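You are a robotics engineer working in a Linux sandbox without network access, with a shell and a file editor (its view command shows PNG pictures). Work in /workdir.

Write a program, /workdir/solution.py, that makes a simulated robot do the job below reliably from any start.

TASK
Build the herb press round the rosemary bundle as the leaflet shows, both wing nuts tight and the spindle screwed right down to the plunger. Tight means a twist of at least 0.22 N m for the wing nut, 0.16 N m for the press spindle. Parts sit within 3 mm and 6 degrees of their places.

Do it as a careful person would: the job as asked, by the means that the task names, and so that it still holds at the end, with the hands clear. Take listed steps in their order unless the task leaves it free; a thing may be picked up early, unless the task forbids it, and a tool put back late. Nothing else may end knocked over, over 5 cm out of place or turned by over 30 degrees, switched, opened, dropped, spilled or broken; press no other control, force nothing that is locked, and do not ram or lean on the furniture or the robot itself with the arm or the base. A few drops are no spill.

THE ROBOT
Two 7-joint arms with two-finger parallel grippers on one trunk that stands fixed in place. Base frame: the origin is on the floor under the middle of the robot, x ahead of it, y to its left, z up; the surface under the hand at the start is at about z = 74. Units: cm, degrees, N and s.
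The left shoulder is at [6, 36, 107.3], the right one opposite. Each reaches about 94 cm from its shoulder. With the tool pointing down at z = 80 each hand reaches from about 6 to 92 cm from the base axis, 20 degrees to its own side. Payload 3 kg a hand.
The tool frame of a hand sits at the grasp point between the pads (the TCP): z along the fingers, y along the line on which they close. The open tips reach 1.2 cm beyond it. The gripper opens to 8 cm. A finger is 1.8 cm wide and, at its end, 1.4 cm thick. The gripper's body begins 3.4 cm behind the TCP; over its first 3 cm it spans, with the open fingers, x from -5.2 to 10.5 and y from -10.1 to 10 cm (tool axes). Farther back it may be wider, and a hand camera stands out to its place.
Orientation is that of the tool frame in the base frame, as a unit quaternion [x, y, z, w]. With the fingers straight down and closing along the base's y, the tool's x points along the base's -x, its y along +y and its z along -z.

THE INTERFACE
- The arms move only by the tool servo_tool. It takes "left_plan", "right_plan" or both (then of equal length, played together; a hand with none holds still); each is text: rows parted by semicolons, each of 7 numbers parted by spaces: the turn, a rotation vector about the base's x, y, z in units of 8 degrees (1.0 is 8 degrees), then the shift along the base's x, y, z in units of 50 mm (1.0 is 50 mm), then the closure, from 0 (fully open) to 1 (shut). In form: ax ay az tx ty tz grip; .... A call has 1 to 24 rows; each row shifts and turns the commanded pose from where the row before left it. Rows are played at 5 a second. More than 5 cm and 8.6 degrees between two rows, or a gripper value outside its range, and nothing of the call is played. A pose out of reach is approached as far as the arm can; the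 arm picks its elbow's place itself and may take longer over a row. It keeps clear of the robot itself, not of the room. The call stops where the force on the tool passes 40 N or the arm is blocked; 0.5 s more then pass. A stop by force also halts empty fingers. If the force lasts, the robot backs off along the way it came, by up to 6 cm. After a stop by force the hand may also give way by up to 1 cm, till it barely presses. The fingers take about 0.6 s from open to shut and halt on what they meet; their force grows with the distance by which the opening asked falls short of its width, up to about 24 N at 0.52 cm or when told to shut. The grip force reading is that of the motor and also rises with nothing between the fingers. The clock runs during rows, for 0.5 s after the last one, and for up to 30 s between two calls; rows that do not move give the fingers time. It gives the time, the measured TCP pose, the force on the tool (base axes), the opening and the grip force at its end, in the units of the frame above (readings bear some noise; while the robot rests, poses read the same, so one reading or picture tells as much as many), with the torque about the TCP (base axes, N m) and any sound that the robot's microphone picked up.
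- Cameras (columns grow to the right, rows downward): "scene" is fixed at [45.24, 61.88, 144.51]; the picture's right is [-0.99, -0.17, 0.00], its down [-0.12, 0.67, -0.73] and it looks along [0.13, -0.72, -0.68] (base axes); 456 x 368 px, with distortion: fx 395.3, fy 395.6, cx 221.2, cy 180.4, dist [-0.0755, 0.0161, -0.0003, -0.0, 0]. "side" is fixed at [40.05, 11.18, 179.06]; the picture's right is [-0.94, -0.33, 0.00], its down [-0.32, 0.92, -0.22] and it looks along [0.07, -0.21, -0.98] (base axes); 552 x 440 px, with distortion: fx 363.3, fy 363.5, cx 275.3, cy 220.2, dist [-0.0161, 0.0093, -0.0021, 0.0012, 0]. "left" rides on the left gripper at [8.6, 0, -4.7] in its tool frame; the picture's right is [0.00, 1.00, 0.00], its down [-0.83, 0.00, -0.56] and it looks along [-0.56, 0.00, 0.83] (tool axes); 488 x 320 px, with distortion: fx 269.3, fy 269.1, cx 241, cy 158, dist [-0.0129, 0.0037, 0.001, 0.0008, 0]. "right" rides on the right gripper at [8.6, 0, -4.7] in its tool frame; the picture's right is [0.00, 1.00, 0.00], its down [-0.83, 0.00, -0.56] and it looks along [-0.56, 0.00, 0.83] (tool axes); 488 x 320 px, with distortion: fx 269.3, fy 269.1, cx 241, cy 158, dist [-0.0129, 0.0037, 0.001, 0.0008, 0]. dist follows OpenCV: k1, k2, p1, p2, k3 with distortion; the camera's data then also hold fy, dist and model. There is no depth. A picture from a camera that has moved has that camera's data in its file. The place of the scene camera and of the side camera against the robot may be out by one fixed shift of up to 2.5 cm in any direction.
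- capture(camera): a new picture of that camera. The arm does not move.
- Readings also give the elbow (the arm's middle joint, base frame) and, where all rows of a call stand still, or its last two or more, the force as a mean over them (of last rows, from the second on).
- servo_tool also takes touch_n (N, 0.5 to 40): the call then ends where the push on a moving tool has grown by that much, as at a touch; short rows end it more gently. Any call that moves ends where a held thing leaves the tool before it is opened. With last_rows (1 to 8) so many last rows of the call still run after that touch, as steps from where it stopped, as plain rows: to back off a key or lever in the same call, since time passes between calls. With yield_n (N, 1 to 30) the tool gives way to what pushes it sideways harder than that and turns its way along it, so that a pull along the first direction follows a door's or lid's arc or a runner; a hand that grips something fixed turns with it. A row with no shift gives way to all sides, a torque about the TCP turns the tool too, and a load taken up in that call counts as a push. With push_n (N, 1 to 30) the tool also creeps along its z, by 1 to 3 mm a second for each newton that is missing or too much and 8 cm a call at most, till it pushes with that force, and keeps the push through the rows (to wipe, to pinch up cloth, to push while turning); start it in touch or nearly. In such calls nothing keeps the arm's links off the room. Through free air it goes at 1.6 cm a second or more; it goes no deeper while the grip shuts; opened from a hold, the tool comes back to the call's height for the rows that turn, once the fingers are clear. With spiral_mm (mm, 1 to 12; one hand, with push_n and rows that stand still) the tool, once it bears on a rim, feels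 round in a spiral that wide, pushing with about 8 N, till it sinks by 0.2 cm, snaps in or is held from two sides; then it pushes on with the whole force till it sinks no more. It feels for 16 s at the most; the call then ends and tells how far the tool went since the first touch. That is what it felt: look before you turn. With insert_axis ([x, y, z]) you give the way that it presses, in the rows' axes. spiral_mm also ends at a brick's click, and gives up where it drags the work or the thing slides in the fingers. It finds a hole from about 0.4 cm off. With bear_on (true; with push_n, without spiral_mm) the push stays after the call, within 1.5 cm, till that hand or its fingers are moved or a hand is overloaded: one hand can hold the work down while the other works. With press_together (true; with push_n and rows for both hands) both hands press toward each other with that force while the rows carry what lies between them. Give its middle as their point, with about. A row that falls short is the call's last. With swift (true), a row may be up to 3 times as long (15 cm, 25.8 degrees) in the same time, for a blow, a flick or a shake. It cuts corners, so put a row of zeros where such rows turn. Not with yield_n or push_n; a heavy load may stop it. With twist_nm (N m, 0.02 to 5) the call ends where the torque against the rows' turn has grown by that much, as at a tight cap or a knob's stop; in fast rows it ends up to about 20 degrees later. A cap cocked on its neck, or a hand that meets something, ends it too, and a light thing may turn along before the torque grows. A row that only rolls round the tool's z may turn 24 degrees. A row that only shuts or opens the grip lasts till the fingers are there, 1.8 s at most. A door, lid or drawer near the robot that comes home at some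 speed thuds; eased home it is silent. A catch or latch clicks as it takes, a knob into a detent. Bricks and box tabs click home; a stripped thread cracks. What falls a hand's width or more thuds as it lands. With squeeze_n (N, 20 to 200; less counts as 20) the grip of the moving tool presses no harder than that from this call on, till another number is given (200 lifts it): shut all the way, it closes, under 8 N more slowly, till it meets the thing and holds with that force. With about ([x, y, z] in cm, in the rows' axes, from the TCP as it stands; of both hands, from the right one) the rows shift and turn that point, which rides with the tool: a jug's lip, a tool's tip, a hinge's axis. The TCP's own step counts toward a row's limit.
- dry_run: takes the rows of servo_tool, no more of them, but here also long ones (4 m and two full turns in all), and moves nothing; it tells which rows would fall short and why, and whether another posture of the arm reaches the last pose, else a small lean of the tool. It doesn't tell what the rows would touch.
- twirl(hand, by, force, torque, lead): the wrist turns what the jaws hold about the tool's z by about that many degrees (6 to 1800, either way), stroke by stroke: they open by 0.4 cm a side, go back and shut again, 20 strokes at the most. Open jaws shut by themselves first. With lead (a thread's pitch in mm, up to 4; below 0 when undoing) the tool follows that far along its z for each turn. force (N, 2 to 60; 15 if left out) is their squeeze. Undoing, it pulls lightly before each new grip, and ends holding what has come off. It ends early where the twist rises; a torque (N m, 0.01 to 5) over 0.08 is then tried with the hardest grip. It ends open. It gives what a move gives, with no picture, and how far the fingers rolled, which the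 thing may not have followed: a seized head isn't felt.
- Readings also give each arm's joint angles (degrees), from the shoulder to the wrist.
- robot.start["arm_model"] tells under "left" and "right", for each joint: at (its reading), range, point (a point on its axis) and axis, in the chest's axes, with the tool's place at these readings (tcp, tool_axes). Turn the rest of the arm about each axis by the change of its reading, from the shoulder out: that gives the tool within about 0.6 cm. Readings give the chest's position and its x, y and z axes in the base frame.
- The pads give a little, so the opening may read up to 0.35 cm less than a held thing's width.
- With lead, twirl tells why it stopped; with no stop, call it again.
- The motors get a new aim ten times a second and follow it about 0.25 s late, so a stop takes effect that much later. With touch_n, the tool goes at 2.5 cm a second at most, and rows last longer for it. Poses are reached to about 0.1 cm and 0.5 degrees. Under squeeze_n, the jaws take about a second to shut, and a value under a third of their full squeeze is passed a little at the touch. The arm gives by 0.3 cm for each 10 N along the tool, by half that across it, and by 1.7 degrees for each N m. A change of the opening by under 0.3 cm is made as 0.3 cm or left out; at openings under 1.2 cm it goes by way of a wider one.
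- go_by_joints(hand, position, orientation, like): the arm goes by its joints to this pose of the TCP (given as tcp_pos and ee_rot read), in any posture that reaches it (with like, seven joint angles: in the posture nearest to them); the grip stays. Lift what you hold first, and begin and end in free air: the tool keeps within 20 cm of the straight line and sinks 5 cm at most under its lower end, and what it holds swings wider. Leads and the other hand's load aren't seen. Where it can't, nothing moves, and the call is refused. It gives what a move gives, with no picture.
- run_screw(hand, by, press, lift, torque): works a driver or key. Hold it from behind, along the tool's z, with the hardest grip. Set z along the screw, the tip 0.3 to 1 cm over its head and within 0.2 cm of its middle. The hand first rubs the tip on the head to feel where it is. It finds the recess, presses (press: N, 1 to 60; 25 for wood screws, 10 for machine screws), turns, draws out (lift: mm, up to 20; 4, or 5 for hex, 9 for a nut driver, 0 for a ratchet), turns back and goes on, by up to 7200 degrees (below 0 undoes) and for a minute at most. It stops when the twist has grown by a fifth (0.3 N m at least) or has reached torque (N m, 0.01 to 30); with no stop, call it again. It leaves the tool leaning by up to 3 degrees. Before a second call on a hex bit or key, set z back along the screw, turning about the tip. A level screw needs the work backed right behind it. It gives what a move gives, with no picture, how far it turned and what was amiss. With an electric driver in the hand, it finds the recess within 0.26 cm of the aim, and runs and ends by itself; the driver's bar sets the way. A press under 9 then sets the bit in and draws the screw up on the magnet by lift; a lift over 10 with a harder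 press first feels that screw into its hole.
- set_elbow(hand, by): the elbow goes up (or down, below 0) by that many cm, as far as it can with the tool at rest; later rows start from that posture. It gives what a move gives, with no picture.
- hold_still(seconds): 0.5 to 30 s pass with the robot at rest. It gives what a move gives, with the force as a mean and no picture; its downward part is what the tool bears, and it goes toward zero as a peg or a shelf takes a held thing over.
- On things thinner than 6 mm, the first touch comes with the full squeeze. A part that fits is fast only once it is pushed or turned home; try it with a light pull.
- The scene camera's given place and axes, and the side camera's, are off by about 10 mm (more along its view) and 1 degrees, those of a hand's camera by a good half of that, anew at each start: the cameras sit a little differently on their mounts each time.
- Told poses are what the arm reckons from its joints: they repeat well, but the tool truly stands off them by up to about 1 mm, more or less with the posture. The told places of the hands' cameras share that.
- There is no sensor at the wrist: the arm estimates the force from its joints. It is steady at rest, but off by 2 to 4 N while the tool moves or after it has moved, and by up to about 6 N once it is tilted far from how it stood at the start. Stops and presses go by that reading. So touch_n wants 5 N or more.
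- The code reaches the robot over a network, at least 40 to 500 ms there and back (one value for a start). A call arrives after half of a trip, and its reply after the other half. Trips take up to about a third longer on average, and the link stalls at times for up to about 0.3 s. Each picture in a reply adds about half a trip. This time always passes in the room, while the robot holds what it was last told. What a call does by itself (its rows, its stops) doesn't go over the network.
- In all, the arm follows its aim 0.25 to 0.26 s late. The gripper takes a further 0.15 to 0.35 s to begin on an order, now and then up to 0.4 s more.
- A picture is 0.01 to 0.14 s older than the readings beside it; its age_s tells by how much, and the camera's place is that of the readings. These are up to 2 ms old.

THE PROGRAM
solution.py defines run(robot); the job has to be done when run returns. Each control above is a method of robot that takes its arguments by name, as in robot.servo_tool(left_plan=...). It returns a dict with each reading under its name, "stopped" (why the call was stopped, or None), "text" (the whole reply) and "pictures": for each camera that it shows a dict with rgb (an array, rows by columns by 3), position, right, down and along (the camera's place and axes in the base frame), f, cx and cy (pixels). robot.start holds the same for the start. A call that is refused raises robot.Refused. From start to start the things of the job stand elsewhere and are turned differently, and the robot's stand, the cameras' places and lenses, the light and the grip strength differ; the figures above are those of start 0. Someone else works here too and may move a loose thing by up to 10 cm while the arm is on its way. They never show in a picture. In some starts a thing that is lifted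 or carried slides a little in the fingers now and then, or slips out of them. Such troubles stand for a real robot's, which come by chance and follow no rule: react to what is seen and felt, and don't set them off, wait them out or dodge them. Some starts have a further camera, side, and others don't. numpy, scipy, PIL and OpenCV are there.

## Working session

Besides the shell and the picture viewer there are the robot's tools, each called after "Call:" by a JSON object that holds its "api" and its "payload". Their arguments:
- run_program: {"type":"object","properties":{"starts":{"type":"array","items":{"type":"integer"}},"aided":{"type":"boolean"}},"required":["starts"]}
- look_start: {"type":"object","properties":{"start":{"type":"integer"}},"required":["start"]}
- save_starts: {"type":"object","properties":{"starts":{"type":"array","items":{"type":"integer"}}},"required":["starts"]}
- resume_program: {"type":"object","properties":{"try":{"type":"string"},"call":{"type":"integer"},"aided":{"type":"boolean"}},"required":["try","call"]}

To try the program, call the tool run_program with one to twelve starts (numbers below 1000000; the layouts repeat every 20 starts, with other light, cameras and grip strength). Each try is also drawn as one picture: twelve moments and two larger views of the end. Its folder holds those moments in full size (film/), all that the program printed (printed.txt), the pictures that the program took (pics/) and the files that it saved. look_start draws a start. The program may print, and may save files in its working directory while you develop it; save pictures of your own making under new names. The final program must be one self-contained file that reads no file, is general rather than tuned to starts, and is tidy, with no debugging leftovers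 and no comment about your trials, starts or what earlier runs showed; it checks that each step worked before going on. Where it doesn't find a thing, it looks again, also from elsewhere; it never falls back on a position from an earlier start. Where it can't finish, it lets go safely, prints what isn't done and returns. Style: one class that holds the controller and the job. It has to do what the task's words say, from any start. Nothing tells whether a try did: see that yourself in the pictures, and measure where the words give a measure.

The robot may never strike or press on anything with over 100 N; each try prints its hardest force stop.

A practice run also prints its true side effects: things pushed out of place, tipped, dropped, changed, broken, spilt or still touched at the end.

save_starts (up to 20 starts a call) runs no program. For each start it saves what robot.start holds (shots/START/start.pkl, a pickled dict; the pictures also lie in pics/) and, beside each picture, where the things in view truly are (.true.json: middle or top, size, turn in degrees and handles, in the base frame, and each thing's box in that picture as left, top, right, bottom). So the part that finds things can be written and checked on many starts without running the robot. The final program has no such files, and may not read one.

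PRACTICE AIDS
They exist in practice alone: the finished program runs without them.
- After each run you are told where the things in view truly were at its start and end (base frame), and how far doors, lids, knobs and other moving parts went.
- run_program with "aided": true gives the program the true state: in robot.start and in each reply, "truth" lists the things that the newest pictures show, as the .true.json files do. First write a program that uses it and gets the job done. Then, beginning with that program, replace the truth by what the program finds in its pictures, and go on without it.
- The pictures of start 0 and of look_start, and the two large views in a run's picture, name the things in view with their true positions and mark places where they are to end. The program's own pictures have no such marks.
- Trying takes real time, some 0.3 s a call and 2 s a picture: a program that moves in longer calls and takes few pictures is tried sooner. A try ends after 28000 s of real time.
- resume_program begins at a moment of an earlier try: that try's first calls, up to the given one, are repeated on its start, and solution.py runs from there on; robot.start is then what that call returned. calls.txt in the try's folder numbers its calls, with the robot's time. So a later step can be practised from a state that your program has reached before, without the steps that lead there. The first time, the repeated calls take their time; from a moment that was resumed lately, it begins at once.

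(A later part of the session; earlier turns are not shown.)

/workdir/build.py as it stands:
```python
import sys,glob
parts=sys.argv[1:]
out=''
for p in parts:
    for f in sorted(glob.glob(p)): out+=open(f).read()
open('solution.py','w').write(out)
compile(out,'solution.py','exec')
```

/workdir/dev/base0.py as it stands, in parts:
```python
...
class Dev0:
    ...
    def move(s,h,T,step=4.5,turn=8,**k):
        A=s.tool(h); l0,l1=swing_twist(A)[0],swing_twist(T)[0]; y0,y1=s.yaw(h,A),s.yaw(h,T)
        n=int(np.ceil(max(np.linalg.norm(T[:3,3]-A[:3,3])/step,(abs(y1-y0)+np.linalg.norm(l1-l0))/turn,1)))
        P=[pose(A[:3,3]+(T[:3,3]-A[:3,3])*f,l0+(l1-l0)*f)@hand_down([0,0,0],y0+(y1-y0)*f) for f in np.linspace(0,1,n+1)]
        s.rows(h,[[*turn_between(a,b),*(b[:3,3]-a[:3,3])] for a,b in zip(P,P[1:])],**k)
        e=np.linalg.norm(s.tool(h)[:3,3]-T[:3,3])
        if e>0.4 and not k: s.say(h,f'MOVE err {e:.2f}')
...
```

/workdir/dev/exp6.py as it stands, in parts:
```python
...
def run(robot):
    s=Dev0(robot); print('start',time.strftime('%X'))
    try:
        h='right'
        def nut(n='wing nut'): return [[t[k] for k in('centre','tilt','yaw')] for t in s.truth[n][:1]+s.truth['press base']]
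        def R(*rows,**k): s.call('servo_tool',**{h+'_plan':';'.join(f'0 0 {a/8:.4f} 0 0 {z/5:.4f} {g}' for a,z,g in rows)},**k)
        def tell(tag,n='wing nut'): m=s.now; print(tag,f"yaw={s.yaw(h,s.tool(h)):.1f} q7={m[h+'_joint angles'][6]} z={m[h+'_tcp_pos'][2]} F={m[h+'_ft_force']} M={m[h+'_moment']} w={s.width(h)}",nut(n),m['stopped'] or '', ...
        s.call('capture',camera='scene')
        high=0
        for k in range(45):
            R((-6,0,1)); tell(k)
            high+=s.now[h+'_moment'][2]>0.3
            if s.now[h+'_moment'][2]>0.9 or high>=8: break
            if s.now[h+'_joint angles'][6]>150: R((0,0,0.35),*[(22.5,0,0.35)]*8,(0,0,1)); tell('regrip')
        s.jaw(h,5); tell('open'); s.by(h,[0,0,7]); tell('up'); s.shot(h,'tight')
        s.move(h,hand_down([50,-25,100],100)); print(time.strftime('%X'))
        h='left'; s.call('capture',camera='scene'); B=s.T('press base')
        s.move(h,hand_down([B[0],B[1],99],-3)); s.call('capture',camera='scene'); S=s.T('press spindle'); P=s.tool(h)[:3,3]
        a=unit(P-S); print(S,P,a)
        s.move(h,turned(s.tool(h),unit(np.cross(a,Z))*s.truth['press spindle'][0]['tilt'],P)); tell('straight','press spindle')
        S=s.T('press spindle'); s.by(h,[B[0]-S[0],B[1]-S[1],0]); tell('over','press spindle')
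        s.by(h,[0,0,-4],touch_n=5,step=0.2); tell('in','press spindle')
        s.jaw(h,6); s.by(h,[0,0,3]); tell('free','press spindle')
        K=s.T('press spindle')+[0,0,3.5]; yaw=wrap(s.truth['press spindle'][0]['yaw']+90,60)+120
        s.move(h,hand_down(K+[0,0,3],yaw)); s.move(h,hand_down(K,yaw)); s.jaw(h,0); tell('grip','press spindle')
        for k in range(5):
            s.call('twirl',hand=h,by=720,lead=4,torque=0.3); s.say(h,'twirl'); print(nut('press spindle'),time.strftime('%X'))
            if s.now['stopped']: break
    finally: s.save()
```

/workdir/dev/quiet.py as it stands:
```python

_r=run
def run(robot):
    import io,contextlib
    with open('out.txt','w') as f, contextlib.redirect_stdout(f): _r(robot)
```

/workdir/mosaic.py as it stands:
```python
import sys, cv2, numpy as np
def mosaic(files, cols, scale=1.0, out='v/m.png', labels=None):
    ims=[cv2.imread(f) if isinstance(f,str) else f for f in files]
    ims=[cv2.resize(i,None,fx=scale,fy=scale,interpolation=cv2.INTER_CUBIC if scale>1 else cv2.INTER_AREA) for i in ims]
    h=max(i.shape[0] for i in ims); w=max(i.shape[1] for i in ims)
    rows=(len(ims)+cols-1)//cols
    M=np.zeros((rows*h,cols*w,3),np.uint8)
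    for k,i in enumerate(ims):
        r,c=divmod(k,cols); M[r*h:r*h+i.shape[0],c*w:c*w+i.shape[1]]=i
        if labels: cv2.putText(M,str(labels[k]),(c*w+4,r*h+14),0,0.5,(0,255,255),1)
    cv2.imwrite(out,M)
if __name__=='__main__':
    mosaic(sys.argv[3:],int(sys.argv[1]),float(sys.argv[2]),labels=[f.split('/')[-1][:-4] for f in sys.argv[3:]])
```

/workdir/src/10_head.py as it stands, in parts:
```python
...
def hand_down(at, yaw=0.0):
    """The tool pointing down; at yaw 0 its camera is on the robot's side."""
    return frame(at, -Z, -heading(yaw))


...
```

```bash
cd /workdir; cut -c1-600 runs/012_start2/out.txt
```

```text
start 03:08:31
0 yaw=-28.8 q7=72.0 z=89.67 F=[-2.1, 1.0, 0.5] M=[-0.06, -0.22, -0.25] w=1.6 [[[51.8, 4.5, 89.1], 0, -24.0], [[59.2, 6.9, 81.5], 0, -162.0]]  []
1 yaw=-34.4 q7=77.4 z=89.67 F=[-1.6, 0.6, 2.1] M=[-0.23, 0.01, -0.21] w=1.6 [[[51.8, 4.5, 89.1], 0, -30.0], [[59.2, 6.9, 81.5], 0, -162.0]]  []
2 yaw=-40.6 q7=83.2 z=89.67 F=[-1.3, 2.1, 1.0] M=[-0.23, -0.07, -0.21] w=1.6 [[[51.8, 4.5, 89.1], 0, -36.0], [[59.2, 6.9, 81.5], 0, -162.0]]  []
3 yaw=-46.4 q7=88.6 z=89.67 F=[-0.4, -1.2, 0.6] M=[-0.02, 0.0, -0.17] w=1.6 [[[51.8, 4.5, 89.1], 0, -42.0], [[59.2, 6.9, 81.5], 0, -162.0]]  []
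4 yaw=-52.7 q7=94.5 z=89.66 F=[-1.8, 2.6, 0.8] M=[-0.25, -0.06, -0.04] w=1.6 [[[51.8, 4.5, 89.1], 0, -48.0], [[59.2, 6.9, 81.5], 0, -162.0]]  []
5 yaw=-58.5 q7=99.9 z=89.66 F=[-1.5, 0.8, 0.1] M=[-0.3, -0.1, -0.05] w=1.6 [[[51.8, 4.5, 89.1], 0, -54.0], [[59.2, 6.9, 81.5], 0, -162.0]]  []
6 yaw=-64.4 q7=105.5 z=89.66 F=[-1.3, 0.9, 2.5] M=[-0.17, -0.06, -0.01] w=1.6 [[[51.8, 4.5, 89.1], 0, -60.0], [[59.2, 6.9, 81.5], 0, -162.0]]  []
7 yaw=-70.2 q7=110.9 z=89.66 F=[1.8, -0.2, 0.1] M=[-0.02, 0.18, -0.06] w=1.6 [[[51.8, 4.5, 89.1], 0, -66.0], [[59.2, 6.9, 81.5], 0, -162.0]]  []
8 yaw=-76.4 q7=116.7 z=89.66 F=[1.3, 2.6, 2.2] M=[-0.17, 0.0, 0.05] w=1.6 [[[51.8, 4.5, 89.1], 0, -72.0], [[59.2, 6.9, 81.5], 0, -162.0]]  []
9 yaw=-82.5 q7=118.6 z=89.66 F=[4.5, 2.7, 0.5] M=[-0.07, 0.18, -0.01] w=1.6 [[[51.8, 4.5, 89.1], 0, -78.0], [[59.2, 6.9, 81.5], 0, -162.0]]  []
10 yaw=-88.4 q7=118.7 z=89.66 F=[1.5, 2.1, 1.4] M=[0.04, -0.09, -0.06] w=1.6 [[[51.8, 4.5, 89.1], 0, -83.0], [[59.2, 6.9, 81.5], 0, -162.0]]  []
11 yaw=265.5 q7=118.9 z=89.66 F=[4.0, 1.6, 1.9] M=[-0.03, 0.13, -0.13] w=1.6 [[[51.8, 4.5, 89.1], 0, -89.0], [[59.2, 6.9, 81.5], 0, -162.0]]  []
12 yaw=259.6 q7=118.5 z=89.66 F=[3.4, 2.6, 1.9] M=[0.01, 0.06, -0.06] w=1.6 [[[51.8, 4.5, 89.1], 0, -94.0], [[59.2, 6.9, 81.5], 0, -162.0]]  []
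13 yaw=253.6 q7=118.4 z=89.67 F=[0.4, 3.5, 2.1] M=[-0.1, -0.1, -0.01] w=1.58 [[[51.7, 4.4, 89.1], 0, -99.0], [[59.2, 6.9, 81.5], 0, -162.0]]  []
14 yaw=247.4 q7=118.5 z=89.69 F=[-1.9, -0.2, 2.2] M=[-0.01, -0.15, -0.06] w=1.57 [[[51.7, 4.4, 89.1], 0, -101.0], [[59.1, 6.9, 81.5], 0, -162.0]]  []
15 yaw=241.8 q7=118.2 z=89.74 F=[-4.9, -5.9, 5.2] M=[0.14, 0.11, -0.15] w=1.51 [[[51.7, 4.4, 89.1], 0, -97.0], [[59.1, 6.8, 81.5], 0, -162.0]]  []
16 yaw=240.8 q7=118.6 z=89.74 F=[-6.5, -5.6, 5.7] M=[0.12, 0.13, -0.14] w=1.51 [[[51.7, 4.4, 89.1], 0, -97.0], [[59.1, 6.9, 81.5], 0, -162.0]]  []
17 yaw=240.8 q7=118.6 z=89.74 F=[-6.3, -5.9, 5.5] M=[0.13, 0.09, -0.15] w=1.51 [[[51.7, 4.4, 89.1], 0, -97.0], [[59.1, 6.9, 81.5], 0, -162.0]]  []
18 yaw=240.8 q7=118.6 z=89.74 F=[-6.5, -6.0, 5.7] M=[0.16, 0.04, -0.16] w=1.51 [[[51.7, 4.4, 89.1], 0, -97.0], [[59.1, 6.9, 81.5], 0, -162.0]]  []
19 yaw=240.8 q7=118.7 z=89.74 F=[-6.4, -5.9, 5.5] M=[0.11, 0.04, -0.15] w=1.51 [[[51.7, 4.4, 89.1], 0, -97.0], [[59.1, 6.9, 81.5], 0, -162.0]]  []
20 yaw=240.8 q7=118.7 z=89.74 F=[-6.4, -5.8, 5.7] M=[0.14, 0.05, -0.16] w=1.51 [[[51.7, 4.4, 89.1], 0, -97.0], [[59.1, 6.9, 81.5], 0, -162.0]]  []
21 yaw=240.8 q7=118.7 z=89.74 F=[-6.4, -5.8, 5.6] M=[0.13, 0.08, -0.16] w=1.51 [[[51.7, 4.4, 89.1], 0, -97.0], [[59.1, 6.9, 81.5], 0, -162.0]]  []
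22 yaw=240.8 q7=118.7 z=89.74 F=[-6.5, -5.7, 5.6] M=[0.11, 0.04, -0.15] w=1.51 [[[51.7, 4.4, 89.1], 0, -97.0], [[59.1, 6.9, 81.5], 0, -162.0]]  []
23 yaw=240.8 q7=118.7 z=89.74 F=[-6.5, -5.7, 5.6] M=[0.12, 0.03, -0.15] w=1.51 [[[51.7, 4.4, 89.1], 0, -97.0], [[59.1, 6.9, 81.5], 0, -162.0]]  []
24 yaw=240.8 q7=118.7 z=89.74 F=[-6.4, -5.8, 5.7] M=[0.13, 0.05, -0.15] w=1.51 [[[51.7, 4.4, 89.1], 0, -97.0], [[59.1, 6.9, 81.5], 0, -162.0]]  []
25 yaw=240.8 q7=118.7 z=89.74 F=[-6.4, -5.7, 5.7] M=[0.11, 0.06, -0.16] w=1.51 [[[51.7, 4.4, 89.1], 0, -97.0], [[59.1, 6.9, 81.5], 0, -162.0]]  []
26 yaw=240.8 q7=118.7 z=89.74 F=[-6.3, -5.8, 5.6] M=[0.11, 0.09, -0.14] w=1.51 [[[51.7, 4.4, 89.1], 0, -97.0], [[59.1, 6.9, 81.5], 0, -162.0]]  []
27 yaw=240.8 q7=118.7 z=89.74 F=[-6.3, -5.7, 5.7] M=[0.1, 0.07, -0.15] w=1.51 [[[51.7, 4.4, 89.1], 0, -97.0], [[59.1, 6.9, 81.5], 0, -162.0]]  []
28 yaw=240.8 q7=118.7 z=89.74 F=[-6.3, -5.8, 5.6] M=[0.12, 0.08, -0.15] w=1.51 [[[51.7, 4.4, 89.1], 0, -97.0], [[59.1, 6.9, 81.5], 0, -162.0]]  []
29 yaw=240.8 q7=118.7 z=89.74 F=[-6.3, -5.7, 5.7] M=[0.1, 0.08, -0.15] w=1.51 [[[51.7, 4.4, 89.1], 0, -97.0], [[59.1, 6.9, 81.5], 0, -162.0]]  []
30 yaw=240.8 q7=118.7 z=89.74 F=[-6.3, -5.7, 5.6] M=[0.1, 0.09, -0.15] w=1.51 [[[51.7, 4.4, 89.1], 0, -97.0], [[59.1, 6.9, 81.5], 0, -162.0]]  []
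31 yaw=240.8 q7=118.7 z=89.74 F=[-6.2, -5.7, 5.6] M=[0.12, 0.07, -0.16] w=1.51 [[[51.7, 4.4, 89.1], 0, -97.0], [[59.1, 6.9, 81.5], 0, -162.0]]  []
32 yaw=240.8 q7=118.7 z=89.74 F=[-6.2, -5.6, 5.7] M=[0.11, 0.07, -0.16] w=1.51 [[[51.7, 4.4, 89.1], 0, -97.0], [[59.1, 6.9, 81.5], 0, -162.0]]  []
33 yaw=240.8 q7=118.7 z=89.74 F=[-6.2, -5.7, 5.6] M=[0.11, 0.08, -0.15] w=1.51 [[[51.7, 4.4, 89.1], 0, -97.0], [[59.1, 6.9, 81.5], 0, -162.0]]  []
34 yaw=240.8 q7=118.7 z=89.74 F=[-6.2, -5.7, 5.6] M=[0.12, 0.09, -0.15] w=1.51 [[[51.7, 4.4, 89.1], 0, -97.0], [[59.1, 6.9, 81.5], 0, -162.0]]  []
35 yaw=240.8 q7=118.7 z=89.74 F=[-6.2, -5.6, 5.6] M=[0.12, 0.07, -0.15] w=1.51 [[[51.7, 4.4, 89.1], 0, -97.0], [[59.1, 6.9, 81.5], 0, -162.0]]  []
36 yaw=240.8 q7=118.7 z=89.74 F=[-6.3, -5.6, 5.6] M=[0.1, 0.06, -0.15] w=1.51 [[[51.7, 4.4, 89.1], 0, -97.0], [[59.1, 6.9, 81.5], 0, -162.0]]  []
37 yaw=240.8 q7=118.7 z=89.74 F=[-6.1, -5.6, 5.5] M=[0.11, 0.09, -0.15] w=1.51 [[[51.7, 4.4, 89.1], 0, -97.0], [[59.1, 6.9, 81.5], 0, -162.0]]  []
38 yaw=240.8 q7=118.7 z=89.74 F=[-6.1, -5.5, 5.5] M=[0.11, 0.08, -0.15] w=1.51 [[[51.7, 4.4, 89.1], 0, -97.0], [[59.1, 6.9, 81.5], 0, -162.0]]  []
39 yaw=240.8 q7=118.7 z=89.74 F=[-6.2, -5.5, 5.5] M=[0.11, 0.09, -0.14] w=1.51 [[[51.7, 4.4, 89.1], 0, -97.0], [[59.1, 6.9, 81.5], 0, -162.0]]  []
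40 yaw=240.8 q7=118.7 z=89.74 F=[-6.0, -5.5, 5.5] M=[0.11, 0.12, -0.15] w=1.51 [[[51.7, 4.4, 89.1], 0, -97.0], [[59.1, 6.9, 81.5], 0, -162.0]]  []
41 yaw=240.8 q7=118.7 z=89.74 F=[-6.0, -5.6, 5.7] M=[0.12, 0.11, -0.14] w=1.51 [[[51.7, 4.4, 89.1], 0, -97.0], [[59.1, 6.9, 81.5], 0, -162.0]]  []
42 yaw=240.8 q7=118.7 z=89.74 F=[-6.0, -5.5, 5.7] M=[0.11, 0.11, -0.16] w=1.51 [[[51.7, 4.4, 89.1], 0, -97.0], [[59.1, 6.9, 81.5], 0, -162.0]]  []
43 yaw=240.8 q7=118.7 z=89.74 F=[-6.1, -5.6, 5.7] M=[0.13, 0.09, -0.14] w=1.51 [[[51.7, 4.4, 89.1], 0, -97.0], [[59.1, 6.9, 81.5], 0, -162.0]]  []
44 yaw=240.8 q7=118.7 z=89.74 F=[-6.0, -5.4, 5.7] M=[0.1, 0.1, -0.15] w=1.51 [[[51.7, 4.4, 89.1], 0, -97.0], [[59.1, 6.9, 81.5], 0, -162.0]]  []
open yaw=240.8 q7=118.7 z=89.74 F=[0.0, -1.4, 2.2] M=[0.14, 0.08, -0.13] w=5.02 [[[51.7, 4.4, 89.1], 0, -97.0], [[59.1, 6.9, 81.5], 0, -162.0]]  []
up yaw=240.8 q7=118.8 z=96.7 F=[-1.2, 0.2, 0.2] M=[-0.14, -0.08, -0.23] w=5.02 [[[51.7, 4.4, 89.1], 0, -97.0], [[59.1, 6.9, 81.5], 0, -162.0]]  []
MOVE err 29.73 t=491.5 p=[51.71, 4.49, 96.65] F=[-1.5, -0.1, 0.2] M=[-0.11, -0.1, -0.22] w=5.02 g=0.0 q7=118.8  right hand out of reach, approached as far as the arm can: row 1 (row 1: joint 7 at its end (1 is at the shoulder); short by 1.6 cm and 8.0 degrees)
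03:12:54
MOVE err 18.26 t=496.5 p=[59.13, 25.13, 100.06] F=[0.5, -2.2, -1.3] M=[0.36, 0.13, -0.04] w=4.54 g=34.3 q7=20.4  left hand out of reach, approached as far as the arm can: row 3 (row 3: the arm would meet the other arm; short by 1.1 cm and 0.0 degrees)
[59.6 25.1 96.6] [ 59.13  25.13 100.06] [-0.13459702  0.0085913   0.99086317]
straight yaw=-3.1 q7=22.3 z=100.02 F=[0.1, 0.0, -0.6] M=[0.27, 0.03, -0.02] w=4.54 [[[59.0, 25.2, 96.5], 1, -63.0], [[59.1, 6.9, 81.5], 0, -162.0]]  []
MOVE err 6.05 t=501.4 p=[59.24, 12.87, 99.98] F=[1.0, 1.5, -2.1] M=[0.25, -0.01, -0.01] w=4.54 g=33.8 q7=62.5  left hand out of reach, approached as far as the arm can: row 4 (row 4: the arm would meet the other arm; short by 2.4 cm and 0.0 degrees)
over yaw=-3.0 q7=62.5 z=99.98 F=[1.0, 1.5, -2.1] M=[0.25, -0.01, -0.01] w=4.54 [[[59.2, 12.9, 96.4], 1, -63.0], [[59.1, 6.9, 81.5], 0, -162.0]]  []
in yaw=-3.1 q7=64.1 z=99.73 F=[2.5, 0.7, -0.1] M=[0.09, 0.13, -0.08] w=4.54 [[[59.2, 12.9, 96.2], 1, -63.0], [[59.1, 6.9, 81.5], 0, -162.0]] stopped in row 3 (left hand): the force on the tool changed by as much as was asked; the commanded pose now lies on the row's line, as far along as the tool got []
free yaw=-3.0 q7=63.6 z=102.75 F=[0.7, 0.5, -0.7] M=[-0.03, 0.15, 0.05] w=6.02 [[[59.7, 14.9, 77.8], 30, -59.0], [[59.1, 6.9, 81.5], 0, -162.0]]  []
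MOVE err 15.70 t=506.9 p=[59.26, 13.24, 99.91] F=[1.4, -0.7, 1.2] M=[0.13, 0.15, -0.17] w=6.02 g=0.2 q7=77.2  left hand out of reach, approached as far as the arm can: row 3 (row 3: the arm would meet the other arm; short by 1.4 cm and 7.0 degrees)
MOVE err 18.71 t=507.9 p=[59.26, 13.23, 99.93] F=[1.2, -0.7, 1.3] M=[0.13, 0.14, -0.18] w=6.02 g=0.0 q7=77.1  left hand out of reach, approached as far as the arm can: row 1 (row 1: the arm would meet the other arm; short by 1.7 cm and 7.0 degrees)
grip yaw=11.4 q7=77.1 z=99.92 F=[1.2, -0.8, 1.3] M=[0.14, 0.14, -0.18] w=0.0 [[[59.7, 14.9, 77.8], 30, -59.0], [[59.1, 6.9, 81.5], 0, -162.0]]  []
twirl t=511.8 p=[59.26, 13.23, 99.92] F=[1.1, -0.7, 1.3] M=[0.14, 0.13, -0.18] w=0.0 g=18.7 q7=77.1 STOP fingers rolled: 0.0 | strokes: 0 | stopped: the jaws are shut, and hold nothing
[[[59.7, 14.9, 77.8], 30, -59.0], [[59.1, 6.9, 81.5], 0, -162.0]] 03:13:26
```

```bash
cd /workdir
python3 - <<'EOF'
import re
s=open('dev/exp6.py').read()
s=s.replace("""        high=0
        for k in range(45):
            R((-6,0,1)); tell(k)
            high+=s.now[h+'_moment'][2]>0.3
            if s.now[h+'_moment'][2]>0.9 or high>=8: break
            if s.now[h+'_joint angles'][6]>150: R((0,0,0.35),*[(22.5,0,0.35)]*8,(0,0,1)); tell('regrip')
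""","""        high=0
        R((0,0,0.35),*[(22.5,0,0.35)]*8,(0,0,1)); tell('regrip'); R(*[(-20,0,1)]*3)
        for k in range(40):
            R((-6,0,1)); tell(k)
            high+=s.now[h+'_moment'][2]>0.25
            if s.now[h+'_moment'][2]>0.9 or high>=7 or s.now['stopped']: break
            if s.now[h+'_joint angles'][6]>90: R((0,0,0.35),*[(22.5,0,0.35)]*8,(0,0,1)); tell('regrip')
""").replace("s.move(h,hand_down([50,-25,100],100))","R(*[(20,0,0.35)]*5); s.move(h,hand_down([50,-35,100],60))")
s=s.replace("+90,60)+120","+90,60)+60")
open('dev/exp6.py','w').write(s)
EOF
python3 build.py src/10_head.py dev/base0.py dev/exp6.py dev/quiet.py
```

```text
(no output)
```

Call:
{"api": "resume_program", "payload": {"try": "011_start2", "call": 248, "aided": true}}

```text
start 2: the program ran to its end; ended at 637 s after 46 calls; force stops 0; side effects: none; picture: runs/013_start2/film.png
truly, at the start (base frame, cm): press base middle [59.2, 6.9, 81.5], turned -162.0 degrees; drip pan middle [41.6, 32.2, 76.4], turned 89.0 degrees; drain disc middle [61.1, 45.4, 75.8], turned 11.0 degrees; sieve tube middle [52.5, 36.2, 77.8], turned -72.0 degrees; rosemary bundle middle [61.4, 36.2, 77.3], turned -134.0 degrees; red plunger middle [61.3, 27.1, 76.5], turned 116.0 degrees; wooden crossbar middle [44.9, -23.6, 75.7], turned 104.0 degrees; black sleeve middle [63.3, -22.2, 80.3], turned -99.0 degrees; black sleeve middle [62.2, -29.1, 80.3], turned -99.0 degrees; wing nut middle [54.5, -18.2, 75.6], turned -127.0 degrees; wing nut middle [56.0, -29.5, 75.6], turned -130.0 degrees; press spindle middle [72.4, -31.3, 75.9], turned 174.0 degrees; parts board middle [55.0, -30.0, 76.1], turned -99.0 degrees; parts board middle [51.7, 36.3, 74.4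], turned -90.0 degrees
truly, at the end (base frame, cm): press base middle [59.2, 6.9, 81.5], turned -162.0 degrees; drip pan middle [59.3, 6.9, 77.2], turned 106.0 degrees; drain disc middle [59.3, 6.9, 77.0], turned -16.0 degrees; sieve tube middle [50.8, 43.6, 77.8], turned -69.0 degrees; rosemary bundle middle [59.6, 7.0, 79.7], turned -159.0 degrees; red plunger middle [59.4, 6.8, 83.9], turned 93.0 degrees; wooden crossbar middle [59.1, 6.9, 87.5], turned 18.0 degrees; black sleeve middle [66.6, 9.3, 81.1], turned -168.0 degrees; black sleeve middle [51.7, 4.4, 81.1], turned -170.0 degrees; wing nut middle [51.7, 4.4, 89.1], turned 171.0 degrees; wing nut middle [56.1, -29.3, 75.6], turned -130.0 degrees; press spindle middle [59.1, 6.9, 89.8], turned -61.0 degrees; parts board middle [54.9, -30.0, 76.1], turned -99.0 degrees; leaflet middle [87.5, 0.1, 87.3], turned -93.0 degrees; parts board middle [51.7, 36.3, 74.4], turned -90.0 degrees
```

```bash
cd /workdir; cut -c1-400 runs/013_start2/out.txt
```

```text
start 03:15:02
regrip yaw=157.3 q7=-100.9 z=89.68 F=[-2.2, 0.5, 0.4] M=[-0.1, -0.17, -0.07] w=1.6 [[[51.7, 4.4, 89.1], 0, -17.0], [[59.2, 6.9, 81.5], 0, -162.0]]  []
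0 yaw=91.6 q7=-40.2 z=89.66 F=[-0.3, 0.5, 0.5] M=[-0.29, 0.02, -0.2] w=1.6 [[[51.7, 4.4, 89.1], 0, -83.0], [[59.2, 6.9, 81.5], 0, -162.0]]  []
1 yaw=85.2 q7=-34.4 z=89.65 F=[-0.9, -0.6, 0.7] M=[-0.15, 0.0, -0.25] w=1.6 [[[51.7, 4.4, 89.1], 0, -89.0], [[59.2, 6.9, 81.5], 0, -162.0]]  []
2 yaw=79.4 q7=-29.1 z=89.65 F=[-0.2, 0.1, 0.9] M=[-0.18, 0.04, -0.13] w=1.6 [[[51.7, 4.4, 89.1], 0, -95.0], [[59.2, 6.9, 81.5], 0, -162.0]]  []
3 yaw=73.4 q7=-23.3 z=89.64 F=[-0.9, -0.1, 1.0] M=[-0.2, -0.01, -0.13] w=1.6 [[[51.7, 4.4, 89.1], 0, -101.0], [[59.2, 6.9, 81.5], 0, -162.0]]  []
4 yaw=67.3 q7=-17.7 z=89.64 F=[-0.6, 0.7, 1.8] M=[-0.24, -0.06, -0.18] w=1.6 [[[51.7, 4.4, 89.1], 0, -107.0], [[59.2, 6.9, 81.5], 0, -162.0]]  []
5 yaw=61.7 q7=-12.4 z=89.64 F=[1.8, 4.0, 1.2] M=[-0.38, -0.27, -0.23] w=1.6 [[[51.7, 4.4, 89.1], 0, -113.0], [[59.2, 6.9, 81.5], 0, -162.0]]  []
6 yaw=55.4 q7=-6.6 z=89.63 F=[-1.3, 0.9, 2.2] M=[-0.2, -0.13, -0.3] w=1.6 [[[51.7, 4.4, 89.1], 0, -119.0], [[59.2, 6.9, 81.5], 0, -162.0]]  []
7 yaw=49.5 q7=-1.1 z=89.63 F=[-0.7, 0.6, -0.4] M=[-0.21, 0.02, -0.13] w=1.6 [[[51.7, 4.4, 89.1], 0, -125.0], [[59.2, 6.9, 81.5], 0, -162.0]]  []
8 yaw=43.8 q7=4.2 z=89.63 F=[-0.3, 0.5, 0.6] M=[-0.14, 0.13, -0.14] w=1.6 [[[51.7, 4.4, 89.1], 0, -131.0], [[59.2, 6.9, 81.5], 0, -162.0]]  []
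9 yaw=37.7 q7=9.9 z=89.63 F=[0.2, 0.7, -0.6] M=[-0.06, -0.01, -0.02] w=1.58 [[[51.7, 4.4, 89.1], 0, -136.0], [[59.2, 6.9, 81.5], 0, -162.0]]  []
10 yaw=31.4 q7=15.7 z=89.63 F=[2.0, -0.1, 0.0] M=[-0.23, 0.0, -0.11] w=1.56 [[[51.7, 4.4, 89.1], 0, -136.0], [[59.2, 6.9, 81.5], 0, -162.0]]  []
11 yaw=25.5 q7=21.2 z=89.63 F=[-0.4, -0.7, 0.9] M=[-0.16, -0.1, -0.23] w=1.52 [[[51.7, 4.4, 89.1], 0, -136.0], [[59.2, 6.9, 81.5], 0, -162.0]]  []
12 yaw=19.7 q7=26.7 z=89.63 F=[-0.7, 1.2, 1.7] M=[-0.31, -0.11, -0.14] w=1.51 [[[51.7, 4.4, 89.1], 0, -139.0], [[59.2, 6.9, 81.5], 0, -162.0]]  []
13 yaw=13.7 q7=32.3 z=89.63 F=[0.1, -0.6, 2.1] M=[-0.29, 0.01, 0.14] w=1.51 [[[51.7, 4.4, 89.1], 0, -144.0], [[59.2, 6.9, 81.5], 0, -162.0]]  []
14 yaw=7.8 q7=37.9 z=89.63 F=[1.1, -1.3, 1.2] M=[-0.17, 0.03, 0.15] w=1.51 [[[51.7, 4.4, 89.1], 0, -148.0], [[59.2, 6.9, 81.5], 0, -162.0]]  []
15 yaw=1.9 q7=43.4 z=89.63 F=[0.1, -2.0, 1.7] M=[0.0, 0.24, 0.1] w=1.52 [[[51.7, 4.4, 89.1], 0, -153.0], [[59.2, 6.9, 81.5], 0, -162.0]]  []
16 yaw=-3.9 q7=48.8 z=89.63 F=[-0.8, -0.5, 1.6] M=[0.01, 0.06, 0.21] w=1.54 [[[51.7, 4.4, 89.1], 0, -156.0], [[59.2, 6.9, 81.5], 0, -162.0]]  []
17 yaw=-9.8 q7=54.3 z=89.63 F=[-0.4, -2.0, 1.9] M=[0.01, 0.22, 0.33] w=1.57 [[[51.7, 4.4, 89.1], 0, -158.0], [[59.2, 6.9, 81.5], 0, -162.0]]  []
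18 yaw=-15.6 q7=59.7 z=89.63 F=[-1.0, -0.1, 1.0] M=[-0.1, 0.12, 0.4] w=1.58 [[[51.7, 4.4, 89.1], 0, -163.0], [[59.2, 6.9, 81.5], 0, -162.0]]  []
19 yaw=-21.6 q7=65.4 z=89.63 F=[-1.9, -0.7, 2.7] M=[-0.16, 0.21, 0.39] w=1.58 [[[51.7, 4.4, 89.1], 0, -168.0], [[59.2, 6.9, 81.5], 0, -162.0]]  []
20 yaw=-27.3 q7=70.7 z=89.63 F=[0.1, 0.8, 3.0] M=[-0.19, 0.38, 0.48] w=1.6 [[[51.7, 4.4, 89.1], 0, -173.0], [[59.2, 6.9, 81.5], 0, -162.0]]  []
21 yaw=-32.9 q7=75.9 z=89.63 F=[1.0, 1.0, 2.1] M=[-0.25, 0.09, 0.61] w=1.61 [[[51.7, 4.4, 89.1], 0, -178.0], [[59.2, 6.9, 81.5], 0, -162.0]]  []
22 yaw=-38.8 q7=81.5 z=89.63 F=[-2.3, 0.2, 2.7] M=[-0.18, 0.17, 0.83] w=1.63 [[[51.7, 4.4, 89.1], 0, 177.0], [[59.2, 6.9, 81.5], 0, -162.0]]  []
23 yaw=-44.6 q7=87.0 z=89.63 F=[1.8, 0.0, 1.7] M=[-0.2, 0.43, 0.89] w=1.66 [[[51.7, 4.4, 89.1], 0, 171.0], [[59.2, 6.9, 81.5], 0, -162.0]]  []
open yaw=-46.5 q7=88.7 z=89.63 F=[-0.5, 0.5, 1.4] M=[-0.23, -0.03, -0.14] w=4.94 [[[51.7, 4.4, 89.1], 0, 171.0], [[59.2, 6.9, 81.5], 0, -162.0]]  []
up yaw=-46.5 q7=88.5 z=96.71 F=[-0.6, 1.1, -0.8] M=[-0.14, -0.01, -0.11] w=4.94 [[[51.7, 4.4, 89.1], 0, 171.0], [[59.2, 6.9, 81.5], 0, -162.0]]  []
03:18:00
[59.6  7.1 95.6] [59.11  7.13 99.07] [-0.13981807  0.00856029  0.99014021]
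straight yaw=-3.2 q7=21.0 z=99.06 F=[0.6, 0.3, 0.0] M=[-0.06, 0.17, -0.22] w=4.54 [[[59.1, 7.1, 95.5], 1, -63.0], [[59.2, 6.9, 81.5], 0, -162.0]]  []
over yaw=-3.2 q7=21.1 z=99.02 F=[0.2, 1.1, -1.2] M=[-0.15, 0.14, -0.23] w=4.54 [[[59.2, 6.9, 95.5], 1, -63.0], [[59.2, 6.9, 81.5], 0, -162.0]]  []
in yaw=-3.2 q7=20.6 z=95.94 F=[-0.9, 1.5, 1.9] M=[0.05, 0.03, 0.04] w=4.52 [[[59.1, 6.9, 92.3], 0, -62.0], [[59.2, 6.9, 81.5], 0, -162.0]] stopped in row 17 (left hand): the force on the tool changed by as much as was asked; the commanded pose now lies on the row's line, as far along as the tool got []
free yaw=-3.2 q7=21.0 z=98.93 F=[1.5, -0.2, -0.3] M=[0.04, 0.28, -0.16] w=6.02 [[[59.1, 6.9, 92.3], 0, -62.0], [[59.2, 6.9, 81.5], 0, -162.0]]  []
grip yaw=88.1 q7=112.6 z=95.73 F=[1.5, 0.1, -0.1] M=[0.15, 0.14, -0.17] w=4.52 [[[59.1, 6.9, 92.3], 0, -62.0], [[59.2, 6.9, 81.5], 0, -162.0]]  []
twirl t=542.3 p=[59.12, 6.93, 94.79] F=[0.1, -0.2, 0.6] M=[0.02, 0.03, -0.05] w=6.85 g=0.2 q7=-59.4  fingers rolled: 720.0 | strokes: 5
[[[59.1, 6.9, 91.3], 0, -63.0], [[59.2, 6.9, 81.5], 0, -162.0]] 03:21:04
twirl t=597.4 p=[59.12, 6.83, 93.81] F=[0.7, -1.5, 0.0] M=[0.32, 0.05, -0.22] w=6.85 g=0.1 q7=-58.0  fingers rolled: 720.0 | strokes: 6
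[[[59.1, 6.9, 90.3], 0, -63.0], [[59.2, 6.9, 81.5], 0, -162.0]] 03:23:39
twirl t=637.3 p=[59.12, 6.81, 93.42] F=[0.6, 0.7, 0.4] M=[-0.13, 0.02, -0.06] w=6.94 g=0.0 q7=-60.4 STOP fingers rolled: 344.0 | strokes: 5 | stopped: the twist at the wrist rose to the torque asked for
[[[59.1, 6.9, 89.8], 0, -61.0], [[59.2, 6.9, 81.5], 0, -162.0]] 03:25:35
```

```bash
cd /workdir
python3 - <<'EOF'
import pickle,numpy as np
d=pickle.load(open('shots/0/start.pkl','rb'))
print(d.keys()); 
import pprint; pprint.pprint(d['arm_model'],width=200,compact=True)
p=d['pictures']['left']; print({k:v for k,v in p.items() if k!='rgb'})
EOF
cat dev/vis0.py; cat t_ba.py; cat dv.py
```

```text
dict_keys(['stopped', 'text', 'time_s', 'left_tcp_pos', 'left_ee_rot', 'left_ft_force', 'left_moment', 'left_gripper_width', 'left_finger_force', 'left_joint angles', 'left_elbow', 'right_tcp_pos', 'right_ee_rot', 'right_ft_force', 'right_moment', 'right_gripper_width', 'right_finger_force', 'right_joint angles', 'right_elbow', 'chest position', 'chest axes', 'pictures', 'arm_model'])
{'left': {'at': [-26.02, -29.11, 61.67, 128.04, 27.22, 69.05, 21.91],
          'axis': [[0.0, 0.0, -1.0], [-0.4386, 0.8987, 0.0], [0.4372, 0.2134, -0.8737], [0.483, 0.7638, 0.4283], [-0.8669, 0.3483, 0.3565], [0.3731, 0.9278, 0.001], [-0.0013, -0.0005, 1.0]],
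          'point': [[6.0, 36.0, 0.0], [6.0, 36.0, 0.0], [-7.82, 29.26, 27.61], [-1.56, 24.23, 29.51], [32.75, 6.37, 22.67], [32.75, 6.37, 22.67], [40.93, 3.09, 11.98]],
          'range': [[-164.0, 164.0], [-99.0, 99.0], [-164.0, 164.0], [6.0, 174.0], [-164.0, 164.0], [-33.0, 179.0], [-209.0, 119.0]],
          'slides': [False, False, False, False, False, False, False],
          'tcp': [40.94, 3.1, 1.98],
          'tool_axes': [[-1.0, 0.0, -0.0013], [0.0, 1.0, 0.0005], [0.0013, 0.0005, -1.0]]},
 'right': {'at': [-6.53, -9.93, 0.87, 143.44, 0.28, 46.56, -5.92],
           'axis': [[0.0, 0.0, 1.0], [0.1137, 0.9935, 0.0], [-0.1714, 0.0196, 0.985], [0.0988, 0.9951, -0.0026], [0.7215, -0.0734, -0.6885], [0.1022, 0.9948, 0.001], [-0.001, 0.0011, -1.0]],
           'point': [[6.0, -36.0, 0.0], [6.0, -36.0, 0.0], [0.58, -35.38, 31.13], [8.67, -36.18, 32.55], [42.03, -39.55, 12.1], [42.03, -39.55, 12.1], [50.77, -40.43, 1.39]],
           'range': [[-164.0, 164.0], [-99.0, 99.0], [-164.0, 164.0], [6.0, 174.0], [-164.0, 164.0], [-33.0, 179.0], [-209.0, 119.0]],
           'slides': [False, False, False, False, False, False, False],
           'tcp': [50.76, -40.42, -8.61],
           'tool_axes': [[-1.0, -0.0011, 0.001], [-0.0011, 1.0, 0.0011], [-0.001, 0.0011, -1.0]]}}
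{'position': array([ 32.45,   3.15, 113.93]), 'right': array([2.e-04, 1.e+00, 7.e-04]), 'down': array([ 8.261e-01, -6.000e-04,  5.636e-01]), 'along': array([ 5.636e-01,  4.000e-04, -8.261e-01]), 'f': 269.3, 'cx': 241.0, 'cy': 158.0, 'fy': 269.1, 'dist': array([-0.0129,  0.0037,  0.001 ,  0.0008,  0.    ]), 'model': 'radial', 'age_s': 0.097}
CAMERA = frame([8.6, 0, -4.7], [-0.5625, 0, 0.8268], Y)
def wing(sign):
    o=np.array([(0.8,0.15),(1.45,0.4),(2.0,1.45),(1.9,2.05),(1.45,2.2),(0.8,1.2)])
    return solid("steel",o,-0.17,0.17,place=pose(turn=[0,0,90-90*sign])@pose(turn=[90,0,0]),gap=0.15)
SH={
'base':[solid("teal",rounded_box(10,6.4,1.2),0,1.2,gap=0.5),solid("teal",5.75,1.2,1.8,5.25,gap=0.5)]+[solid("steel",0.4,1.2,14.85,place=pose([x,0,0]),gap=0.4) for x in(-7.5,7.5)],
'pan':[solid("steel",5.1,0,3.2,4.8,gap=0.4),solid("steel",4.8,0,0.3,gap=0.6),solid("steel",0.35,0.3,1.8)],
'disc':[solid("white",3.0,0,2.1,2.55),solid("white",2.55,0,1.5,0.42)],
'tube':[solid("steel",2.5,0,6,2.22)],
'bundle':[solid("green",2.05,0,4.5),solid("green",1.6,4.5,5)],
'plunger':[solid("red",2.15,0,0.8),solid("red",0.9,0.8,3.4)],
'sleeve':[solid("black",0.95,0,11,0.48)],
'bar':[solid("brown",rounded_box(9.5,1.6,0.5),0,1.6,0.6),solid("brass",1.25,1.6,1.8,0.7,gap=0.2)]+[solid("black",0.48,1.55,1.6,place=pose([x,0,0]),gap=0.2) for x in(-7.5,7.5)],
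'nut':[solid("steel",0.85,0,1.2,0.38,gap=0.15),wing(1),wing(-1)],
'spindle':[solid("steel",0.58,0,6.5,gap=0.2),solid("black",circle(2.3,6),6.5,8.2,gap=0.2)],
}
def make_view(pic,hand,mount,width):
    told=pose(pic['position'],Rotation.from_matrix(np.column_stack([pic['right'],pic['down'],pic['along']])).as_matrix())
    tool=told@inverse(CAMERA)
    img=cv2.GaussianBlur(np.sqrt(pic['rgb'].astype(np.float32)/255+0.02),(0,0),0.7)
    return Record(hand=hand,tool=tool,eye=tool@mount,width=width,rgb=pic['rgb'],image=img,focal=np.array([pic['f'],pic['fy']]),centre=np.array([pic['cx'],pic['cy']]),dist=np.array(pic['dist'],float))
def fingers(w):
    return [block(-1.05,1.05,*sorted((s*w/2,s*(w/2+1.5))),-0.7,1.25) for s in(-1,1)]+[block(-1.1,1.1,*sorted((s*(w/2+.3),s*(w/2+2.7))),-3.4,-0.7) for s in(-1,1)]
def match(view,shape,P,reach,occl=True):
    pts,tan=contour(shape,apply(inverse(P),view.eye[:3,3]))
    W=apply(P,pts); uv,d=project(view,W)
    t=project(view,W+0.02*tan@P[:3,:3].T)[0]-uv
    h,w=view.image.shape[:2]
    ok=(d>3)&(uv>3).all(1)&(uv<[w-4,h-4]).all(1)&(np.linalg.norm(t,axis=1)*d>0.4*0.02*view.focal[0])
    if occl: ok&=~hidden(fingers(view.width),apply(inverse(view.tool),W),apply(inverse(view.tool),view.eye[:3,3]),0.15)
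    pts,uv,t=pts[ok],uv[ok],unit(t[ok])
    if not len(pts): return None
    n=t@[[0,1],[-1,0]]
    s=np.arange(-2*reach-2,2*reach+2.01,0.5)
    base=uv[:,None]+n[:,None]*s[None,:,None]
    prof=sum(sample(view.image,base+t[:,None]*k) for k in(-1,0,1))/3
    g=np.linalg.norm(prof[:,2:]-prof[:,:-2],axis=2); s=s[1:-1]
    pk=(g[:,1:-1]>=g[:,:-2])&(g[:,1:-1]>g[:,2:])
    val=pk*g[:,1:-1]**0.5*np.exp(-0.5*(s[1:-1]/reach)**2)*(g[:,1:-1]>0.006)
    k=val.argmax(1)+1; i=np.arange(len(k)); a,b,c=g[i,k-1],g[i,k],g[i,k+1]
    off=s[k]+0.25*(a-c)/np.minimum(a-2*b+c,-1e-9)
    wt=(val.max(1)>0)*b*b/(b*b+0.02**2)
    off=np.where(wt>0,off,0)
    return Record(points=pts,normal=n,target=uv+n*off[:,None],weight=wt,off=off,uv=uv,g=b)
def nudge(P,d): return P@pose(d[:3],d[3:])
def fit(bodies,views,mounts=None,reaches=(6,4,3,2,1.5,1,1),prior=None):
    nb=len(bodies); hands=list(mounts) if mounts else []
    n=6*(nb+len(hands)); total=np.zeros(n)
    sig=np.concatenate([b.sigma for b in bodies]+[[1,1,1,1,1,1]]*len(hands)).astype(float)
    for reach in reaches:
        H=np.diag(1/sig**2); gv=-total/sig**2; stats=[]
        for v in views:
            for i,b in enumerate(bodies):
                m=match(v,b.shape,b.pose,reach)
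                if m is None: continue
                J=np.zeros((len(m.off),n)); W=apply(b.pose,m.points)
                G=np.stack([((project(v,W+0.01*e)[0]-m.uv)*m.normal).sum(1)/0.01 for e in np.eye(3)],1)
                L=G@b.pose[:3,:3]; J[:,6*i:6*i+6]=np.hstack([L,np.radians(np.cross(m.points,L))])
                if v.hand in hands:
                    k=6*(nb+hands.index(v.hand)); L=-G@v.eye[:3,:3]; J[:,k:k+6]=np.hstack([L,np.radians(np.cross(apply(inverse(v.eye),W),L))])
                w=m.weight/(1+(m.off/(0.6*reach))**2)/(reach*0.7)**2
                H+=J.T@(J*w[:,None]); gv+=J.T@(w*m.off); stats.append((v,b,m))
        d=np.linalg.solve(H,gv); total+=d
        for i,b in enumerate(bodies): b.pose=nudge(b.pose,d[6*i:6*i+6])
        for k,h in enumerate(hands): mounts[h]=nudge(mounts[h],d[6*(nb+k):6*(nb+k)+6])
        for v in views:
            if v.hand in hands: v.eye=v.tool@mounts[v.hand]
    return stats
def draw(v,ms,sc=4,crop=True,pad=10,size=None):
    im=cv2.resize((255*(v.rgb[:,:,::-1]/255.)**0.75).astype(np.uint8),None,fx=sc,fy=sc,interpolation=cv2.INTER_CUBIC)
    for m in ms:
        for u,o,w in zip(m.uv,m.off,m.weight):
            cv2.circle(im,tuple(np.round(((u+.5)*sc-.5)*4).astype(int)),5,(0,255,0) if w>0.3 and abs(o)<0.7 else (0,0,255),-1,cv2.LINE_AA,2)
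    if crop:
        U=np.vstack([m.uv for m in ms]); c=(U.min(0)+U.max(0))/2; r=(U.max(0)-U.min(0)).max()/2+pad
        im=cv2.getRectSubPix(im,(int(2*r*sc),)*2,tuple(c*sc))
    if size: im=cv2.resize(im,(size,size),interpolation=cv2.INTER_AREA)
    return im[::-1,::-1].copy()
from dv import *
for f in ('src/10_head.py','src/20_shapes.py','dev/vis0.py'): exec(open(f).read())
from scipy.optimize import least_squares
import time,sys
log=pickle.load(open('runs/005_start2/log.pkl','rb'))
sift=cv2.SIFT_create(contrastThreshold=0.02,enable_precise_upscale=True)
for hand in HANDS:
    V=[make_view(l['pic'],l['cam'],CAMERA,8) for l in log if l['cam']==hand and l['tag']!='fingers']
    F=[]
    for v in V:
        g=cv2.cvtColor(v.rgb,cv2.COLOR_RGB2GRAY); m=np.full(g.shape,255,np.uint8); m[235:,:150]=0; m[235:,330:]=0
        k,d=sift.detectAndCompute(g,m); F.append((np.array([p.pt for p in k]),d))
    def rays(v,uv,intr=np.zeros(5)):
        K=np.array([[v.focal[0]*(1+intr[0]),0,v.centre[0]+intr[1]],[0,v.focal[1]*(1+intr[0]+intr[4]),v.centre[1]+intr[2]],[0,0,1]])
        n=cv2.undistortPoints(uv[:,None],K,v.dist+[intr[3],0,0,0,0])[:,0]; return unit(np.column_stack([n,np.ones(len(n))]))
    I=[];Jj=[];A=[];B=[]
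    bf=cv2.BFMatcher()
    for i in range(len(V)):
        for j in range(i):
            if np.linalg.norm(V[i].eye[:3,3]-V[j].eye[:3,3])<4: continue
            for a,b in bf.knnMatch(F[i][1],F[j][1],k=2):
                if a.distance<0.7*b.distance: I.append(i);Jj.append(j);A.append(F[i][0][a.queryIdx]);B.append(F[j][0][a.trainIdx])
    I,Jj,A,B=map(np.array,(I,Jj,A,B))
    def res(x,pv=False,intr=False):
        M=nudge(CAMERA,x[:6]); it=x[6:11]*[.01,1,1,.01,.01] if intr else np.zeros(5)
        E=np.array([(nudge(v.tool,x[11+6*k:17+6*k]) if pv else v.tool)@M for k,v in enumerate(V)])
        a=np.einsum('nij,nj->ni',E[I,:3,:3],rays(V[0],A,it)); b=np.einsum('nij,nj->ni',E[Jj,:3,:3],rays(V[0],B,it)); t=unit(E[I,:3,3]-E[Jj,:3,3])
        e=(np.cross(a,b)*t).sum(1)/np.sqrt((np.cross(t,a)**2).sum(1)+(np.cross(t,b)**2).sum(1))*269
        return np.concatenate([e,x[:6]*.3,x[6:11]*.05,x[11:]*0.3/np.tile([.07]*3+[.1]*3,len(V))])
    x=np.zeros(11+6*len(V)); k=np.abs(res(x)[:len(I)])<10; I,Jj,A,B=I[k],Jj[k],A[k],B[k]
    print(hand,len(I),'start med',np.median(np.abs(res(x)[:len(I)])))
    for pv,intr in((0,0),(0,1),(1,0),(1,1)):
        for sc in (2,0.4):
            r=least_squares(res,x,args=(pv,intr),loss='cauchy',f_scale=sc,max_nfev=25); x=r.x
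        print(pv,intr,'med',np.median(np.abs(r.fun[:len(I)])).round(3),x[:6],x[6:11]*intr,'pv',x[11:].reshape(-1,6).std(0)*pv)
import numpy as np, cv2, json, glob, pickle
from scipy.spatial.transform import Rotation as Rot
from mosaic import mosaic
np.set_printoptions(precision=3,suppress=True,linewidth=170)
def loadpic(f):
    p=json.load(open(f[:-4]+'.json')); p={k:(np.array(v) if isinstance(v,list) else v) for k,v in p.items()}
    p['rgb']=cv2.imread(f)[:,:,::-1].copy(); return p
def proj(p,X):
    R=np.array([p['right'],p['down'],p['along']]); q=(np.atleast_2d(X)-p['position'])@R.T
    return cv2.projectPoints(q,np.zeros(3),np.zeros(3),np.array([[p['f'],0,p['cx']],[0,p['fy'],p['cy']],[0,0,1]]),np.array(p['dist'],float))[0][:,0]
```

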